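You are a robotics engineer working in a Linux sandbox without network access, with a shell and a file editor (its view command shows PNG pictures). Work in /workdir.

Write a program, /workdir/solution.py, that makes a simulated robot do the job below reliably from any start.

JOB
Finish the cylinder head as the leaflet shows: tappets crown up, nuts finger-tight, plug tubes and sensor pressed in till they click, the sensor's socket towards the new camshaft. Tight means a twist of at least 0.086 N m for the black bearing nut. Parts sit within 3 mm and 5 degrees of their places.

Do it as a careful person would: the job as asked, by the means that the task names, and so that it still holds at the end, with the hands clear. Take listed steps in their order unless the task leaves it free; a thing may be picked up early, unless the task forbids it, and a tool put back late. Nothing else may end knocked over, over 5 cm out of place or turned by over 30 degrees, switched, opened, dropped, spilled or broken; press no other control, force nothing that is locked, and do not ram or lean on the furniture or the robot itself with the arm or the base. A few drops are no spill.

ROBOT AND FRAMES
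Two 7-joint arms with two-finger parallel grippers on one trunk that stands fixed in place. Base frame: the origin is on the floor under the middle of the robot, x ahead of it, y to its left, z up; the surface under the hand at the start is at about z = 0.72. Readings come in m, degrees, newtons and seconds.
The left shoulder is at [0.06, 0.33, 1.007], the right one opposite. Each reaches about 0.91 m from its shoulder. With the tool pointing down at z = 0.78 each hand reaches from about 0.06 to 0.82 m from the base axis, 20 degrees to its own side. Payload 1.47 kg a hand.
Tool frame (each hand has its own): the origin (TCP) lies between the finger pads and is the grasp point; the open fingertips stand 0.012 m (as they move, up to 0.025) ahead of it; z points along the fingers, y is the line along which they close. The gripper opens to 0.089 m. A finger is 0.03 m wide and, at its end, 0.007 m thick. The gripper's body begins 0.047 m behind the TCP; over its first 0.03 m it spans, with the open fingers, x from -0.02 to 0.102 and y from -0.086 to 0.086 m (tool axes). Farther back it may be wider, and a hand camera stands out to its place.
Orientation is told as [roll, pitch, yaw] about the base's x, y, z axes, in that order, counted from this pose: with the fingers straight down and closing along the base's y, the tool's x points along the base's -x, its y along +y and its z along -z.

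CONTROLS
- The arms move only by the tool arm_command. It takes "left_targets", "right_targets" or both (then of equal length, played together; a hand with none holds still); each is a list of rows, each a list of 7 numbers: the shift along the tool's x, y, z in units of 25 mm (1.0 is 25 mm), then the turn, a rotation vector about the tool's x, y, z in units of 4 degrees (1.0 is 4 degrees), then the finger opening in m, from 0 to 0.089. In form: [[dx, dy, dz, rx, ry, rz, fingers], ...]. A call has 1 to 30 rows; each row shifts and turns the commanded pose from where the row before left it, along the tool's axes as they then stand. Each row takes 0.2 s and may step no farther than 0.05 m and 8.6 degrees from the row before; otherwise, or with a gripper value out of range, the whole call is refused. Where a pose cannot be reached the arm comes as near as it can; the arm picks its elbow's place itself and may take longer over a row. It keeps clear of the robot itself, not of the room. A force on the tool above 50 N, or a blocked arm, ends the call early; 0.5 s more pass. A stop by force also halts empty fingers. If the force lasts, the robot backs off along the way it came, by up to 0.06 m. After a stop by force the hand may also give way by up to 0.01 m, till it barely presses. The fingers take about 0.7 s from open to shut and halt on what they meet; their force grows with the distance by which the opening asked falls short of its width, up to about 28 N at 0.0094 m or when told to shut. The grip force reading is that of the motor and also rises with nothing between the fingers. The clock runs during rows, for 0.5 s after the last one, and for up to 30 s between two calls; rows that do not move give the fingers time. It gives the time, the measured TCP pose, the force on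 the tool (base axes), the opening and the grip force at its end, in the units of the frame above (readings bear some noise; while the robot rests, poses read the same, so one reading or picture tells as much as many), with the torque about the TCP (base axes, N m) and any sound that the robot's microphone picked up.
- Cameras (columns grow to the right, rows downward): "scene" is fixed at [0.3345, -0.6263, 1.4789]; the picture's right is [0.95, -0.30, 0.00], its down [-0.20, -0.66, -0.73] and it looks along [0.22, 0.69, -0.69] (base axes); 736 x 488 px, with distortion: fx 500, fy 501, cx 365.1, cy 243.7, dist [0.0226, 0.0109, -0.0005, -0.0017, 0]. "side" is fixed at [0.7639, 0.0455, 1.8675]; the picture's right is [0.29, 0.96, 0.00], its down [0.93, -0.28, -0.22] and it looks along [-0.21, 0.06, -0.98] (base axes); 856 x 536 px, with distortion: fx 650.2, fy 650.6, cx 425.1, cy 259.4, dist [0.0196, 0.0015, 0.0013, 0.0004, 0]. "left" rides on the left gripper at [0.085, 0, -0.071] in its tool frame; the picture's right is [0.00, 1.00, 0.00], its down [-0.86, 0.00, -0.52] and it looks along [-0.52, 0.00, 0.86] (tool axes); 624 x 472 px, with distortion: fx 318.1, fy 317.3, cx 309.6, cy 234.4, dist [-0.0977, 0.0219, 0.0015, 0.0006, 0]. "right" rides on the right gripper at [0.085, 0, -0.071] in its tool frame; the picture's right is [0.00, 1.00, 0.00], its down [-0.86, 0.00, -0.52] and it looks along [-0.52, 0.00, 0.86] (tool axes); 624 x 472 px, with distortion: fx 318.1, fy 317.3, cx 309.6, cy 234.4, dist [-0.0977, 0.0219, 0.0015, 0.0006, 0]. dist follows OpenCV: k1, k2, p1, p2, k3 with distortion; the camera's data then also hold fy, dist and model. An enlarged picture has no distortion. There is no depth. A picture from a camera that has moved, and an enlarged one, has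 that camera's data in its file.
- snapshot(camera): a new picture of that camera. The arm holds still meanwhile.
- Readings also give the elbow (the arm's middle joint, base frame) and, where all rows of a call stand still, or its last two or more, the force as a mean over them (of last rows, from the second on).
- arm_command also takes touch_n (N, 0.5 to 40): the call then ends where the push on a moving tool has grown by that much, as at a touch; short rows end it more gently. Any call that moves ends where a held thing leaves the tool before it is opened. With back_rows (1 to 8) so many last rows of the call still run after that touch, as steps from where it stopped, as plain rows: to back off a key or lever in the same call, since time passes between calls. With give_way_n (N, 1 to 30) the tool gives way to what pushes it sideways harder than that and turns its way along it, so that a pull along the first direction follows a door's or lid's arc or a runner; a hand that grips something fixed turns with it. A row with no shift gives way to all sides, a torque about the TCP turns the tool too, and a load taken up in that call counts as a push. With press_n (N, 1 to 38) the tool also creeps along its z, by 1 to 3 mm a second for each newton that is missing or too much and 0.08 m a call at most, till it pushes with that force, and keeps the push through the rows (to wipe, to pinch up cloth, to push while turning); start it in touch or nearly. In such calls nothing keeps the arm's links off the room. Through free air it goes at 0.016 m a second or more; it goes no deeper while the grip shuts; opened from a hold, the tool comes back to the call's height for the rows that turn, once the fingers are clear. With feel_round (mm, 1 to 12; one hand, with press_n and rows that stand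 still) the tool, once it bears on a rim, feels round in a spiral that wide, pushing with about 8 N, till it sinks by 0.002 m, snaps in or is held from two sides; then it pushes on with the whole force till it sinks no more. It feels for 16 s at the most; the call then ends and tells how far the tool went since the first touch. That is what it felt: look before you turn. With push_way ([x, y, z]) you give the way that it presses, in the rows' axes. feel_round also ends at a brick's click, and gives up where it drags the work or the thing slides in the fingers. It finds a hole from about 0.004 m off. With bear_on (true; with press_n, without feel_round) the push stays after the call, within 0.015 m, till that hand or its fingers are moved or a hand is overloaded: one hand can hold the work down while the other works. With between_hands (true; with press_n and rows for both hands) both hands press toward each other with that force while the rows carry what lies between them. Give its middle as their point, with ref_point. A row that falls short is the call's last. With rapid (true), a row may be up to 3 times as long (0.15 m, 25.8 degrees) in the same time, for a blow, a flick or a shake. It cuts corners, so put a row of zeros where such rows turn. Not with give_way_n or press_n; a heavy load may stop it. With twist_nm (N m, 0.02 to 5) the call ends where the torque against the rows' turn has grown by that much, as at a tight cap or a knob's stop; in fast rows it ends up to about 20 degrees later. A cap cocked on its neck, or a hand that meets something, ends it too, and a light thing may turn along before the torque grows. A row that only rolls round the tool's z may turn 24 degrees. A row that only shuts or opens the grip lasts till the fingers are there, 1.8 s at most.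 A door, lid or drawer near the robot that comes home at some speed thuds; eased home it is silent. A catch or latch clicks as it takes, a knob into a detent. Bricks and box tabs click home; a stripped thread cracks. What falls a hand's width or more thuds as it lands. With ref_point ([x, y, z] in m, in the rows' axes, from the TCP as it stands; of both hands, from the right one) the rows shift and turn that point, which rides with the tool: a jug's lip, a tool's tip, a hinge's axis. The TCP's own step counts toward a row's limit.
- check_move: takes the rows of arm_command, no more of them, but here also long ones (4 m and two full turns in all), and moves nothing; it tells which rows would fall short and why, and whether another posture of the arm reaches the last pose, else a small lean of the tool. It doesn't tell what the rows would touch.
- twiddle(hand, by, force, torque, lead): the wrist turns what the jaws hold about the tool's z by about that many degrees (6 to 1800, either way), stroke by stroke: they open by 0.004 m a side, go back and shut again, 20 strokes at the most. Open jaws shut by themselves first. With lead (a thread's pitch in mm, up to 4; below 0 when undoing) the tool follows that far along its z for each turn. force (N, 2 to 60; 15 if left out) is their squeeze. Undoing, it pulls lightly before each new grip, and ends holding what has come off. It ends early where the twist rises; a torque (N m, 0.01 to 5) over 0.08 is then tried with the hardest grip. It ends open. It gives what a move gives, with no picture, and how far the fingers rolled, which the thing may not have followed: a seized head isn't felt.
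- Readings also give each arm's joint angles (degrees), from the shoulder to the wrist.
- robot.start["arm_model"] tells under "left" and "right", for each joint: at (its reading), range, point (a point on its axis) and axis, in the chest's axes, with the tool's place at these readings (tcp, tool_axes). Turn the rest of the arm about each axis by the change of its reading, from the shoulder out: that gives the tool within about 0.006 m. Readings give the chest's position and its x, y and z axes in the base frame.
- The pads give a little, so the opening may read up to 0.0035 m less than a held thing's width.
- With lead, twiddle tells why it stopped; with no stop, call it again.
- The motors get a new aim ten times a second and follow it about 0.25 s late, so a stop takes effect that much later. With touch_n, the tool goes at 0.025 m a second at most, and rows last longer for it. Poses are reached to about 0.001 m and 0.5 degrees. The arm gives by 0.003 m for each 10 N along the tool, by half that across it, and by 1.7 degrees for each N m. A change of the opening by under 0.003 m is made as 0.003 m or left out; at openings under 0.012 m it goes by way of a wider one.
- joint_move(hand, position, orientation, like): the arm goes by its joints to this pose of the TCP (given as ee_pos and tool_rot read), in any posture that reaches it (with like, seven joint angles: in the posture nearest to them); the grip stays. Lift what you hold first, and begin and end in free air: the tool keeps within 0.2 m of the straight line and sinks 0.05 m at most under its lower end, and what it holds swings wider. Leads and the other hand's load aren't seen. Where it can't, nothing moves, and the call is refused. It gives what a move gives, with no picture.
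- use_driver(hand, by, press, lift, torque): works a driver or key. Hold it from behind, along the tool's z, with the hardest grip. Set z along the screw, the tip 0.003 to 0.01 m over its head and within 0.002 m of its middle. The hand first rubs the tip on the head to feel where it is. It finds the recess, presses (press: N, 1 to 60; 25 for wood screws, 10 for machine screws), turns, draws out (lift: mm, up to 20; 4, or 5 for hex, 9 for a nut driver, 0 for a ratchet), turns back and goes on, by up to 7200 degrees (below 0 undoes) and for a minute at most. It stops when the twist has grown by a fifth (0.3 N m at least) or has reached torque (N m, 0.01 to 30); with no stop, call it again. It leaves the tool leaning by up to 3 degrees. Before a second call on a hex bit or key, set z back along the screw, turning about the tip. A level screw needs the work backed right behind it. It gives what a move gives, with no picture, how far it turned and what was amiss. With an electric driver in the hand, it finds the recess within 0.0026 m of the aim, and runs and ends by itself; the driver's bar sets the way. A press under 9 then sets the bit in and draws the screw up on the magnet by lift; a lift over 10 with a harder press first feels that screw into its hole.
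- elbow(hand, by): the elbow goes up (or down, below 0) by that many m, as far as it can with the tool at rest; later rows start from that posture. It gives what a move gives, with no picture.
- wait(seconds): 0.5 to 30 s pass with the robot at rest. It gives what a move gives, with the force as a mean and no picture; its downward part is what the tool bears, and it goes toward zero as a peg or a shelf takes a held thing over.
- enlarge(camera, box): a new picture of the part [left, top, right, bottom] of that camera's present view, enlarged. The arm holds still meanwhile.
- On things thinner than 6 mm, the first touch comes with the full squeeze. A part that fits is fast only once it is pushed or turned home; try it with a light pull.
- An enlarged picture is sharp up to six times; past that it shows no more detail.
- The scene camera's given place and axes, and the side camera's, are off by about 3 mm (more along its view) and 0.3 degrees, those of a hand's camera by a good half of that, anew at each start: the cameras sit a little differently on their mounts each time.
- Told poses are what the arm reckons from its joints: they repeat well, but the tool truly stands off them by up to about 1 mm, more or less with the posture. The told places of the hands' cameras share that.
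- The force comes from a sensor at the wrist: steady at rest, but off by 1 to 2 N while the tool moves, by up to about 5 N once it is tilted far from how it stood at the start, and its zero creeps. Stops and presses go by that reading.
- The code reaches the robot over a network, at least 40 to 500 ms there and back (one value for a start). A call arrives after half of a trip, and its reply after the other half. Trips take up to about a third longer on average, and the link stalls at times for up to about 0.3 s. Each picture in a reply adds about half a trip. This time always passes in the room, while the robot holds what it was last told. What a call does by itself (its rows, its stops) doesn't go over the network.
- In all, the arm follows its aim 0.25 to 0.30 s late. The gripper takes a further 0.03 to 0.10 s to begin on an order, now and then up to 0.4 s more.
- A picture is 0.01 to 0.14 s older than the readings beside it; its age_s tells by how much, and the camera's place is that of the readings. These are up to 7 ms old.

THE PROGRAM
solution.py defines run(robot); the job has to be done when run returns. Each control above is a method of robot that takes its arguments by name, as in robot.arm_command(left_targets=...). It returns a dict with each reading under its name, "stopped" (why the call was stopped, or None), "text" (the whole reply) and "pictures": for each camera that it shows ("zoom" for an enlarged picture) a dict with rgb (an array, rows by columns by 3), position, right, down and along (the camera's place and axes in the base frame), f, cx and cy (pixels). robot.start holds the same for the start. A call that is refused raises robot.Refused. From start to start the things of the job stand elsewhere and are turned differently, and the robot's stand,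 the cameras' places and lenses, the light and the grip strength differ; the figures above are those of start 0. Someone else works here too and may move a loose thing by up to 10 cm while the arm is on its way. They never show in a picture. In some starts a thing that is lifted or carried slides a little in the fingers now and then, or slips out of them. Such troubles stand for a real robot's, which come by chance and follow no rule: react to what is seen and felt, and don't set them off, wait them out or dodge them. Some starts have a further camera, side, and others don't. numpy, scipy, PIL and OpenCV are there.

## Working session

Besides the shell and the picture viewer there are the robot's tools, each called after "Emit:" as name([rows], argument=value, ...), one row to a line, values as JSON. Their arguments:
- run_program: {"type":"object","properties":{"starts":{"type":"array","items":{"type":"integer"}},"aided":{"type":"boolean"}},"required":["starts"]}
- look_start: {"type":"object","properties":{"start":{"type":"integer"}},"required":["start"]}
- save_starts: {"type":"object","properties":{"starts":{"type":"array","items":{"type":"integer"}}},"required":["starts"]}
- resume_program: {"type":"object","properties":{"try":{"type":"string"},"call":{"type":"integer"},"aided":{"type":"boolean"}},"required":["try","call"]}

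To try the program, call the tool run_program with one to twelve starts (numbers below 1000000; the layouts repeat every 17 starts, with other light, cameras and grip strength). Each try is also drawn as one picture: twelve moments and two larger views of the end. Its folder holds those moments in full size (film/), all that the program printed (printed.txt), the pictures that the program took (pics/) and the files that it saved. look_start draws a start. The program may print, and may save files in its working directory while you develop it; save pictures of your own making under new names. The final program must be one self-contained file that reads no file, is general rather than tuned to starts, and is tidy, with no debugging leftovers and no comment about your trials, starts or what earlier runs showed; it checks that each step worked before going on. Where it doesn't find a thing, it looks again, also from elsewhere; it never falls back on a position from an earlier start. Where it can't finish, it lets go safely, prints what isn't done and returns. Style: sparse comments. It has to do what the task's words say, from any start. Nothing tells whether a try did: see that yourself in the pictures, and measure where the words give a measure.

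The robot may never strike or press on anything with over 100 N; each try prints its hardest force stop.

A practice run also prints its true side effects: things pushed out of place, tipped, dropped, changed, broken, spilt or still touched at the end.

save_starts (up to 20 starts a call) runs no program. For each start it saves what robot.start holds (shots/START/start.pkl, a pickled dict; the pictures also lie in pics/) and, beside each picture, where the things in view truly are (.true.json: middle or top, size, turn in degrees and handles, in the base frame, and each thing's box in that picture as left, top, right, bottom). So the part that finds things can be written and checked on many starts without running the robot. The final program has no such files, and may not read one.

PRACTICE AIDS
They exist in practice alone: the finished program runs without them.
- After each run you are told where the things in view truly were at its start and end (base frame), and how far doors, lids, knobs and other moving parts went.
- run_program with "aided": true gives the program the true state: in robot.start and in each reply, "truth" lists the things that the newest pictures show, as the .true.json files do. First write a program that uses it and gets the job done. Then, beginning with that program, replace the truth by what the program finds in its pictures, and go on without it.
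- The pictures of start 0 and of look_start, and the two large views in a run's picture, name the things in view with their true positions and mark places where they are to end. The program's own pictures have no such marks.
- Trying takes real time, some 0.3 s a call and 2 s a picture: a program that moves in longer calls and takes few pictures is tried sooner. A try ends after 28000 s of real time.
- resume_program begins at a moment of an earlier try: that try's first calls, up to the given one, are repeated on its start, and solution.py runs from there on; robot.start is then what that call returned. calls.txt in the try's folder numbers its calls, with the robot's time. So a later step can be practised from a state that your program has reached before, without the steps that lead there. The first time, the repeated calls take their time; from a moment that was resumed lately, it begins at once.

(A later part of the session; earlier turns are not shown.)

```bash
cd /workdir; wc -l src/*; cat src/00_head.py src/05_shapes.py
```

```text
   94 src/00_head.py
  110 src/05_shapes.py
  211 src/10_arm.py
   79 src/20_room.py
  120 src/25_kinds.py
  135 src/30_view.py
   97 src/35_search.py
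  237 src/40_cell.py
  211 src/50_planning.py
  282 src/60_job.py
 1576 total
"""Finishes the inlet side of the cylinder head: tappets, sensor, camshaft, caps, nuts, plug tubes."""
import copy
import itertools

import cv2
import numpy as np
from scipy.spatial import ConvexHull
from scipy.spatial.transform import Rotation

BENCH = 0.72
MM = 0.001
X, Y, Z = np.eye(3)
DOWN = np.diag([-1.0, 1.0, -1.0])
WIDE = 0.089


class Trouble(Exception):
    """A step did not work out."""


def vec(*values):
    return np.array(values, float)


def norm(v):
    return np.linalg.norm(v, axis=-1)


def unit(v):
    return v / (norm(v)[..., None] + 1e-12)


def turn_by(vector):
    return Rotation.from_rotvec(vector).as_matrix()


def rot(axis, degrees):
    return turn_by(np.radians(np.asarray(degrees, float))[..., None] * axis)


def rotvec(matrix):
    return Rotation.from_matrix(matrix).as_rotvec()


def angle_between(a, b):
    return np.degrees(np.arccos(np.clip(((a * b).sum((-1, -2)) - 1) / 2, -1, 1)))


def heading(v):
    return np.degrees(np.arctan2(v[..., 1], v[..., 0]))


def aligning(a, b):
    """The shortest turn that takes the direction a to b."""
    return turn_by(unit(np.cross(a, b)) * np.arccos(np.clip((a * b).sum(-1, keepdims=True), -1, 1)))


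class Pose:
    """A place and axes, or an array of them."""

    def __init__(self, p=(0, 0, 0), R=np.eye(3)):
        p, R = np.asarray(p, float), np.asarray(R, float)
        shape = np.broadcast_shapes(p.shape[:-1], R.shape[:-2])
        self.p, self.R = np.broadcast_to(p, shape + (3,)).copy(), np.broadcast_to(R, shape + (3, 3)).copy()

    @staticmethod
    def stack(poses):
        return Pose([a.p for a in poses], [a.R for a in poses])

    def __getitem__(self, index):
        return Pose(self.p[index], self.R[index])

    def __matmul__(self, other):
        if isinstance(other, Pose):
            return Pose(self.p + (self.R @ other.p[..., None])[..., 0], self.R @ other.R)
        return np.asarray(other, float) @ self.R.swapaxes(-1, -2) + (self.p if self.p.ndim == 1 else self.p[:, None])

    @property
    def inv(self):
        return Pose(R=self.R.swapaxes(-1, -2)) @ Pose(-self.p)

    def moved(self, shift):
        return Pose(self.p + shift, self.R)

    def varied(self, x):
        """Shifted by x[:3] and turned about its origin by the rotation vector x[3:6]."""
        return Pose(self.p + x[:3], turn_by(x[3:6]) @ self.R)

    def towards(self, other, share):
        return Pose(self.p + share * (other.p - self.p), self.R @ turn_by(share * rotvec(self.R.T @ other.R)))


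def tool_axes(yaw):
    return rot(Z, yaw) @ DOWN


# ---------------------------------------------------------------- outlines of the parts (sizes in mm)

def ring(radius, z, x=0.0, y=0.0, n=48):
    a = np.linspace(0, 2 * np.pi, n + 1)
    return np.c_[x + radius * np.cos(a), y + radius * np.sin(a), np.full(n + 1, z)]


def post(radius, low, high, x=0.0, y=0.0, n=48):
    return np.vstack([ring(radius, low, x, y, n), ring(radius, high, x, y, n)])


def turned(*profile):
    return np.vstack([ring(radius, z) for radius, z in profile])


def brick(xs, ys, zs, edge=0.0, steps=1):
    """A box whose edges are chamfered, or rounded in more steps."""
    ball = unit(np.array([w for w in itertools.product(range(steps + 1), repeat=3) if sum(w) == steps], float))
    return np.vstack([[xs[i], ys[j], zs[k]] + edge * (ball - 1) * (2 * vec(i, j, k) - 1)
                      for i, j, k in itertools.product((0, 1), repeat=3)])


def lying(points):
    return points[:, [0, 2, 1]]


class Shape:
    """Convex solids, and rims (lines on a flat face, with the way that the face looks)."""

    def __init__(self, solids, rims=(), spacing=1.2):
        self.solids, self.hulls, lines = [corners * MM for corners in solids], [], []
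        for corners in solids:
            hull = ConvexHull(corners * MM)
            self.hulls.append(np.unique(hull.equations.round(7), axis=0))
            for face, (simplex, others) in enumerate(zip(hull.simplices, hull.neighbors)):
                for k, other in enumerate(others):
                    normals = hull.equations[[face, other], :3]
                    if other > face and normals[0] @ normals[1] < 0.9999:
                        lines.append((*hull.points[np.delete(simplex, k)], *normals))
        for rim, way in rims:
            lines += [(a, b, way, way) for a, b in zip(rim[1:] * MM, rim * MM)]
        marks = []
        for a, b, one, other in lines:
            n = int(np.ceil(norm(b - a) / (spacing * MM)))
            marks += [(a + (b - a) * (i + 0.5) / n, unit(b - a), one, other) for i in range(n)]
        self.points, self.tangents, self.one, self.other = np.array(marks).transpose(1, 0, 2)
        bend = (self.one * self.other).sum(1)
        self.sharp = (bend < 0.72) | (bend > 0.9999)

    def hides(self, points, eye):
        hidden = np.zeros(len(points), bool)
        rays = unit(points - eye)
        for planes, corners in zip(self.hulls, self.solids):
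            middle = corners.mean(0)
            near = norm(np.cross(rays, middle - eye)) < norm(corners - middle).max()
            if not near.any():
                continue
            begin = points[near] @ planes[:, :3].T + planes[:, 3] + 0.0001
            change = (eye - points[near]) @ planes[:, :3].T
            cross = -begin / np.where(change == 0, 1e-12, change)
            hidden[near] |= np.where(change < 0, cross, 0).max(1) < np.where(change >= 0, cross, 1).min(1)
        return hidden

    def gap(self, balls):
        """For each set of balls, about the smallest gap to the solids."""
        return np.min([((balls[..., :3] @ planes[:, :3].T + planes[:, 3]).max(-1) - balls[..., 3]).min(-1)
                       for planes in self.hulls], axis=0)

    def outline(self, pose, eye, screens=()):
        """The edge points that the eye sees, with their tangents, in the shape's own frame."""
        own = pose.inv @ eye
        one, other = [((own - self.points) * n).sum(1) > 0 for n in (self.one, self.other)]
        seen = np.flatnonzero((one != other) | (one & self.sharp))
        for shape, place in [(self, pose), *screens]:
            seen = seen[~shape.hides(place.inv @ pose @ self.points[seen], place.inv @ eye)]
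        return self.points[seen], self.tangents[seen]


def lobe(y, nose):
    a = np.radians(nose)
    return lying(np.vstack([post(14.7, y - 6, y + 6, n=32), post(7.5, y - 6, y + 6, 14 * np.cos(a), 14 * np.sin(a), 32)]))


DECK, INLET = 70, -67
SADDLES = (-82, 0, 82)
BORES = [(INLET, y + side) for y in SADDLES for side in (-23, 23)]
STUDS = [(INLET + side, y) for y in SADDLES for side in (-21, 21)]
WASHERS = [(x, y) for x in (-28, 24) for y in (-41, 41, 130)]
WELLS, SENSOR_HOLE = [(0, y) for y in SADDLES], (0, -130)
EXHAUST_STUDS = [(x, y) for x in (33, 75) for y in SADDLES]

DECK_SHAPE = Shape([], [(ring(radius, z, *at, n), Z) for spots, radius, z, n in (
    (WASHERS, 5.2, DECK + 2.2, 24), (WASHERS, 8.9, DECK + 2.2, 32), (WELLS, 13.7, DECK, 40), ([SENSOR_HOLE], 7.1, DECK, 32),
    (STUDS + EXHAUST_STUDS, 3.1, 128.7, 16)) for at in spots], 3)
TAPPET_SHAPE = Shape([turned((13.2, 0), (14, 0.8), (14, 23.2), (13.2, 24))])
SENSOR_SHAPE = Shape([brick((-11.9, 11.9), (-10.9, 10.9), (0, 15.3), 2.4, 3), brick((-26.4, -10), (-6.9, 6.9), (3.1, 12.8), 1.3, 3),
                      turned((5.1, -13.6), (6.5, -12.1), (6.5, 1)), post(6.7, -8.2, -6.6)], spacing=0.8)
CAM_SHAPE = Shape([lying(post(*size, n=32)) for size in ((11, -139, 160), (24, 158, 165), (14.4, 69.3, 72), (14.4, 92, 94.7),
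                                                          *[(11.8, y - 9, y + 9) for y in SADDLES])]
                  + [lobe(y + side, nose) for y, nose in zip(SADDLES, (-30, 210, 90)) for side in (-23, 23)], spacing=2.5)
CAP_SHAPE = Shape([brick(xs, (-8.05, 8.05), (0, 20.1), 0.7) for xs in ((-30.25, -14.1), (14.1, 30.25))]
                  + [brick((-14.1, 14.1), (-8.05, 8.05), (20, 20.1))],
                  [(ring(4.5, z, x, n=24), way) for x in (-21.1, 21.1) for z, way in ((20.1, Z), (0, -Z))]
                  + [(lying(ring(12.3, 8 * s)[:25]), s * Y) for s in (-1, 1)])
NUT_SHAPE = Shape([post(8.4, 0, 1.4), post(7.58, 1, 11.1, n=6)], [(ring(4.35, 11.1), Z), (ring(4.35, 0), -Z)], 0.7)
TUBE_SHAPE = Shape([turned((11.7, 0), (12.4, 0.7), (12.4, 60)), post(13.7, 55.5, 64)],
                   [(ring(9.7, 64), Z), (ring(9.7, 0), -Z)])
BLOCK_SHAPE = Shape([brick((-20, 20), (-20, 20), (0, 20), 1)], [(ring(8.4, 20), Z), (ring(7.3, 19), Z)], 2)
```

```bash
cd /workdir; cat src/10_arm.py src/20_room.py
```

```text
# ---------------------------------------------------------------- the arms

PALM = MM * np.array([(x, y, -56, 11) for x in (-13, 13) for y in (-40, -20, 0, 20, 40)]
                     + [(0, s * y, z, r) for s in (-1, 1) for y, z, r in ((26, -80, 29), (20, -110, 34), (12, -145, 40))]
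                     + [(x, y, z, 6) for y in (-11, 0, 11) for x, z in ((-40, -87), (-51, -87), (-51, -100), (-51, -114))]
                     + [(x, y, z, 8) for y in (-6, 6) for x, z in ((100, -85), (94, -75), (84, -81), (90, -91))]
                     + [(50, 0, -113, 10), (67, 0, -102, 10), (0, 0, -185, 55), (0, 0, -250, 55)])


def tip_reach(opening):
    """How far the fingertips stand ahead of the TCP."""
    return np.sqrt(0.055 ** 2 - (0.0355 - (WIDE - opening) / 2) ** 2) - 0.0303


def hand_balls(opening, closing_to=None):
    """The gripper, camera and wrist as balls (x, y, z, radius) in the tool frame; the tips' corners come first."""
    h, t = opening / 2, tip_reach(closing_to or opening)
    balls = [(x, s * (h + y), t, 0) for x in (-0.015, 0.015) for y in (0, 0.007) for s in (-1, 1)]
    for s in (-1, 1):
        finger = [(x, 3.5, z, 3.5) for z in (3.5, 11, 19, 27, 35) for x in (-11.5, -6, 0, 6, 11.5)]
        finger += [(x, y, z, r) for x in (-4, 4) for y, z, r in
                   ((9, 13, 5), (9, 21, 5), (9, 29, 5), (9, 37, 5), (11, 45, 7), (21, 53, 7), (32, 61, 7), (44, 70, 8))]
        balls += [(x * MM, s * (h + y * MM), t - z * MM, r * MM) for x, y, z, r in finger]
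    return np.vstack([balls, PALM])


def placed(balls, poses):
    middles = poses @ balls[:, :3]
    return np.concatenate([middles, np.broadcast_to(balls[:, 3:], (*middles.shape[:-1], 1))], -1)


def finger_shape(opening):
    h, t = opening / 2 / MM, tip_reach(opening) / MM
    return Shape([np.array([(x, s * (h + y), t - z) for x in (-15.5, 15.5) for y, z in ((0, -0.5), (8, -0.5), (0, 70), (45, 70))])
                  for s in (-1, 1)], spacing=50)


class Chain:
    """Kinematics of one arm, for many poses at once."""

    def __init__(self, start, side):
        model = start["arm_model"][side]
        chest = Pose(start["chest position"], np.array(start["chest axes"]).T)
        self.at, self.range = np.radians(model["at"]), np.radians(model["range"])
        self.points = chest @ model["point"]
        self.axes = unit(np.array(model["axis"]) @ chest.R.T)
        self.tool = chest @ Pose(model["tcp"], np.array(model["tool_axes"]).T)
        self.shoulder = self.points[0]
        self.sign = np.sign(self.axes[0, 2])
        self.cross = np.array([np.cross(np.eye(3), a) for a in self.axes])

    def forward(self, q):
        R, t = np.tile(np.eye(3), (len(q), 1, 1)), np.zeros((len(q), 3))
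        points, axes = [], []
        for point, axis, K, a in zip(self.points, self.axes, self.cross, (q - self.at).T[:, :, None, None]):
            points.append(R @ point + t)
            axes.append(R @ axis)
            R = R @ (np.eye(3) + np.sin(a) * K + (1 - np.cos(a)) * (K @ K))
            t = points[-1] - R @ point
        return R @ self.tool.p + t, R @ self.tool.R, np.stack(points, 1), np.stack(axes, 1)

    def solve(self, poses, q=None):
        """Elbow-up joint angles for the poses, and the degrees that are left to the nearest limit."""
        p, R = poses.p, poses.R
        if q is None:
            bearing = np.arctan2(p[:, 1] - self.shoulder[1], p[:, 0] - self.shoulder[0])
            roll = bearing - np.arctan2(-R[:, 0, 1], R[:, 1, 1]) + np.pi
            q = np.tile([0, 0.2, 0, 1.8, 0, 1.2, 0], (len(p), 1))
            q[:, 0], q[:, 6] = self.sign * bearing, self.sign * roll
        free = [0, 1, 3, 4, 5, 6]
        q = np.array(q, float)
        q[:, 2] = 0
        for _ in range(18):
            tip, axes_now, points, axes = self.forward(q)
            miss = np.c_[p - tip, 0.3 * rotvec(R @ axes_now.transpose(0, 2, 1))]
            J = np.concatenate([np.cross(axes, tip[:, None] - points), 0.3 * axes], 2)[:, free]
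            step = np.linalg.solve(J @ J.transpose(0, 2, 1) + 2e-4 * np.eye(6), J @ miss[..., None])[..., 0]
            q[:, free] += step * np.minimum(1, 0.5 / (np.abs(step).max(1, keepdims=True) + 1e-9))
            q[:, 3] = np.maximum(q[:, 3], 0.45)
        q[:, 6] = (q[:, 6] + np.pi) % (2 * np.pi) - np.pi
        off_base = (norm((points[:, 5] - self.shoulder)[:, :2]) - 0.15) / 0.003
        return q, np.where(norm(miss) < 1e-3, np.minimum(self.slack(q), off_base), -99.0)

    def slack(self, q):
        limits = np.degrees(np.minimum(q - self.range[:, 0], self.range[:, 1] - q).min(1))
        stretched, flat_wrist = np.degrees(q[:, 3]) - 32, np.degrees(q[:, 5]) - 6
        return np.minimum.reduce([limits - 6, stretched, flat_wrist, 125 - np.abs(np.degrees(q[:, 4]))])

    def balls(self, q):
        """The upper arm, forearm and wrist as balls."""
        points = self.forward(q)[2]
        shoulder, elbow, wrist = points[:, 1], points[:, 3], points[:, 5]
        middles = [(shoulder + elbow) / 2] + [elbow + s * (wrist - elbow) for s in (0, 0.33, 0.67, 1)]
        return np.concatenate([np.stack(middles, 1), np.full((len(q), 5, 1), 0.075)], 2)


class Hand:
    def __init__(self, robot, side):
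        self.robot, self.side = robot, side
        self.chain = Chain(robot.start, side)
        self.mount, self.lens = np.zeros(6), View(robot.start["pictures"][side])
        self.drift = np.zeros(3)  # from the last picture's frame to the arm's own reckoning
        self.opening = WIDE
        self.held = self.grip = None
        self.held_width, self.clicks = 0.0, 0
        self.read(robot.start)
        self.aim = self.pose

    def read(self, reply):
        def get(name):
            return reply[f"{self.side}_{name}"]
        turn = Rotation.from_euler("xyz", get("tool_rot"), degrees=True).as_matrix()
        self.pose = Pose(get("ee_pos"), turn @ DOWN)
        self.q = np.radians(get("joint angles"))
        self.force, self.moment = np.array(get("ft_force")), np.array(get("moment"))
        self.width = get("gripper_width")
        self.stopped = reply["stopped"]
        self.clicks += any(sound in str(reply.get("heard")) for sound in ("snap", "click"))
        if self.held and ("left the tool" in str(self.stopped) or self.width < self.held_width - 0.007):
            lost, self.held, self.aim = self.held, None, self.pose
            lost.pose = self.pose @ self.grip.inv
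            raise Trouble(f"a {lost.kind.name} slipped out of the fingers")

    def follow(self, poses, **options):
        """Plays the poses, one a row. False if the call was stopped."""
        for first in range(0, len(poses), 30):
            rows, begin = [], self.aim
            for pose in poses[first:first + 30]:
                step = self.aim.inv @ pose
                rows.append([*(step.p / 0.025).tolist(), *(np.degrees(rotvec(step.R)) / 4).tolist(),
                             float(self.opening)])
                self.aim = pose
            self.read(self.robot.arm_command(**{f"{self.side}_targets": rows}, **options))
            if self.stopped or options.keys() & {"press_n", "give_way_n"}:
                way = self.aim.p - begin.p
                if "touch_n" in options and norm(way) > 1e-4 and angle_between(begin.R, self.aim.R) < 1:
                    self.aim = begin.towards(self.aim, (self.pose.p - begin.p) @ way / (way @ way))
                if norm(self.aim.p - self.pose.p) > 0.002 or "touch_n" not in options:
                    self.aim = self.pose
            if self.stopped:
                return False
        return True

    def line(self, goal, step=0.02, **options):
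        return self.follow(between(self.aim, goal, step) or [goal], **options)

    def shift(self, by, step=0.02, **options):
        return self.line(self.aim.moved(by), step, **options)

    def settle(self, goal, within=0.0003):
        """Corrects the aim until the measured pose is the goal."""
        for gain in (1, 0.8, 0.7, 0.6, 0.5):
            miss, turn = goal.p - self.pose.p, rotvec(goal.R @ self.pose.R.T)
            if norm(miss) > 0.012:
                raise Trouble(f"the {self.side} arm does not get there")
            if norm(miss[:2]) < within and abs(miss[2]) < 2 * within and norm(turn) < 0.007:
                return
            self.line(self.aim.varied(gain * np.r_[miss, turn]))

    def fingers(self, opening):
        self.opening = opening
        self.follow([self.aim])

    def rest(self, rows=3, **options):
        return self.follow([self.aim] * rows, **options)

    def lift(self, height):
        """Draws straight up, giving way to whatever the fingers rub on."""
        top = self.pose.p[2] + height
        if not (self.shift(0.024 * Z, 0.003, give_way_n=4) and self.shift((top - self.aim.p[2]) * Z, 0.008)):
            raise Trouble(f"the {self.side} hand did not come free")

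    def feel(self, force, width):
        """Feels round for the way in, pressing straight down."""
        self.rest(2, press_n=force, feel_round=width, push_way=(-self.pose.R[2]).tolist())

    def twiddle(self, **options):
        self.read(self.robot.twiddle(hand=self.side, **options))
        self.aim, self.opening = self.pose, self.width

    def swing(self, pose, q=None):
        """Goes by the joints into the elbow-up posture. False if the call was stopped."""
        angles = Rotation.from_matrix(pose.R @ DOWN).as_euler("xyz", degrees=True)
        like = np.degrees(self.chain.solve(pose[None])[0][0] if q is None else q)
        self.read(self.robot.joint_move(hand=self.side, position=pose.p.tolist(), orientation=angles.tolist(),
                                        like=like.tolist()))
        self.aim = self.pose if self.stopped else pose
        return not self.stopped

    def cross(self, postures):
        """Goes through the postures by a joint move, or by rows where that is refused."""
        path = Pose(*self.chain.forward(postures)[:2])
        try:
            return self.swing(path[-1], postures[-1])
        except self.robot.Refused:
            stations = [self.aim, *path]
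            return self.follow([pose for a, b in zip(stations, stations[1:]) for pose in between(a, b, 0.04)])

    def balls(self, poses, q):
        own = hand_balls(max(self.opening, self.width))
        if self.held:
            own = np.vstack([own, placed(self.held.kind.balls, self.grip.inv)])
        return np.concatenate([placed(own, poses), self.chain.balls(q)], 1)

    def bodies(self, pose, q):
        """This arm and its foot, as the other arm has to keep clear of them."""
        balls = np.vstack([self.chain.balls(q[None])[0], [[*pose @ (-0.1 * Z), 0.1]]])
        foot = body(post(110, -300, 90), Pose(self.chain.shoulder))
        return [(Pose(ball[:3]), np.full(3, ball[3]), ball[3]) for ball in balls] + [foot]


# ---------------------------------------------------------------- keeping clear

def body(corners, frame=Pose()):
    """The box round the corners (mm), or the upright cylinder if they lie in one: (frame, half sizes, rounding)."""
    middle, half = (corners.max(0) + corners.min(0)) / 2 * MM, np.ptp(corners, axis=0) / 2 * MM
    is_round = norm(corners[:, :2] * MM - middle[:2]).max() < 1.01 * half[:2].min()
    return frame @ Pose(middle), half, half[:2].min() * is_round


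def roller(corners, frame):
    """The same for a box or cylinder that lies along y."""
    return body(lying(corners) * [1, -1, 1], frame @ Pose(R=rot(X, -90)))


def corner_gap(a, b):
    return np.hypot(np.maximum(a, 0), np.maximum(b, 0)) + np.minimum(np.maximum(a, b), 0)


def clearance(balls, bodies, most=0.04):
    """For each set of balls, the smallest gap to any of the bodies."""
    flat = balls.reshape(-1, 4).T.copy()
    middles, radii = flat[:3], flat[3]
    low, high = middles - radii - most, middles + radii + most
    lowest, highest, gaps = low.min(1), high.max(1), np.full(len(radii), most)
    for frame, half, rounding in bodies:
        begin, end = frame.p - np.abs(frame.R) @ half, frame.p + np.abs(frame.R) @ half
        if np.all((end > lowest) & (begin < highest)):
            near = np.flatnonzero((low[2] < end[2]) & (low[1] < end[1]) & (high[1] > begin[1])
                                  & (low[0] < end[0]) & (high[0] > begin[0]))
            a, b, c = np.abs(frame.R.T @ (middles[:, near] - frame.p[:, None])) - half[:, None]
            side = corner_gap(a + rounding, b + rounding) - rounding
            gaps[near] = np.minimum(gaps[near], corner_gap(side, c) - radii[near])
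    return gaps.reshape(balls.shape[:2]).min(1)


def between(a, b, step=0.02):
    n = int(np.ceil(max(norm(b.p - a.p) / step, angle_between(a.R, b.R) / 6) - 1e-4))
    return [a.towards(b, s) for s in np.linspace(0, 1, n + 1)[1:]]


def plan_route(hand, goal, bodies):
    """Rows up, joint moves across and rows down to the goal, as low as keeps clear; None if there is no such way."""
    chain, ends = hand.chain, Pose.stack([hand.aim, goal])
    postures, slack = chain.solve(ends)
    room = np.minimum(clearance(hand.balls(ends, postures), bodies), 0.012) - 0.002

    def clear(q):
        path = Pose(*chain.forward(q)[:2])
        away = np.array([norm(path.p - end.p) + 0.002 * angle_between(path.R, end.R) for end in ends]).T
        wanted = np.minimum(0.025, (room + 0.25 * np.maximum(0, away - 0.03)).min(1))
        return np.all(clearance(hand.balls(path, q), bodies) >= wanted)

    def way_out(k, height):
        pose, up = ends[k], max(0, height - ends.p[k, 2])
        back = unit((chain.shoulder - pose.p) * [1, 1, 0])
        for first, inwards in ((0, 0), (0, 0.05), (0, -0.05), (0.04, 0.05), (0.04, 0.1), (0.07, 0.14)):
            knee, top = pose.moved(min(first, up) * Z), pose.moved(up * Z + inwards * back)
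            poses = [pose] + between(pose, knee, 0.03) + between(knee, top, 0.03)
            q, left = chain.solve(Pose.stack(poses), [postures[k]] * len(poses))
            if k == 0:
                q[:, 6] += 2 * np.pi * np.round((hand.q[6] - q[:, 6]) / (2 * np.pi))
            if len(poses) == 1 or left[1:].min() > min(slack[k], 0) - 4 and np.ptp(q[:, 6]) < 2 and clear(q[1:]):
                return poses, q[-1]
        return None

    ways = [way_out(k, 0) for k in (0, 1)]
    for height, arch in itertools.product(np.arange(0.78, 1.2, 0.03) if slack[1] > -3 else (), (0, 0.3)):
        if not arch:
            ways = [way_out(k, height) or ways[k] for k in (0, 1)]
        (rise, first), (fall, last) = ways
        legs = 1 + int(max(abs(last[0] - first[0]) / 0.7, abs(last[6] - first[6]) / 2.2))
        legs += legs % 2 * (arch > 0)
        shares = np.linspace(0, 1, 20 * legs + 1)[1:, None]
        across = first + shares * (last - first) - arch * (1 - np.abs(2 * shares - 1)) * np.eye(7)[1]
        if (not arch or height > 0.95) and clear(across):
            return rise[1:], np.split(across, legs), fall[-2::-1] if len(fall) > 1 else []
    return None
```

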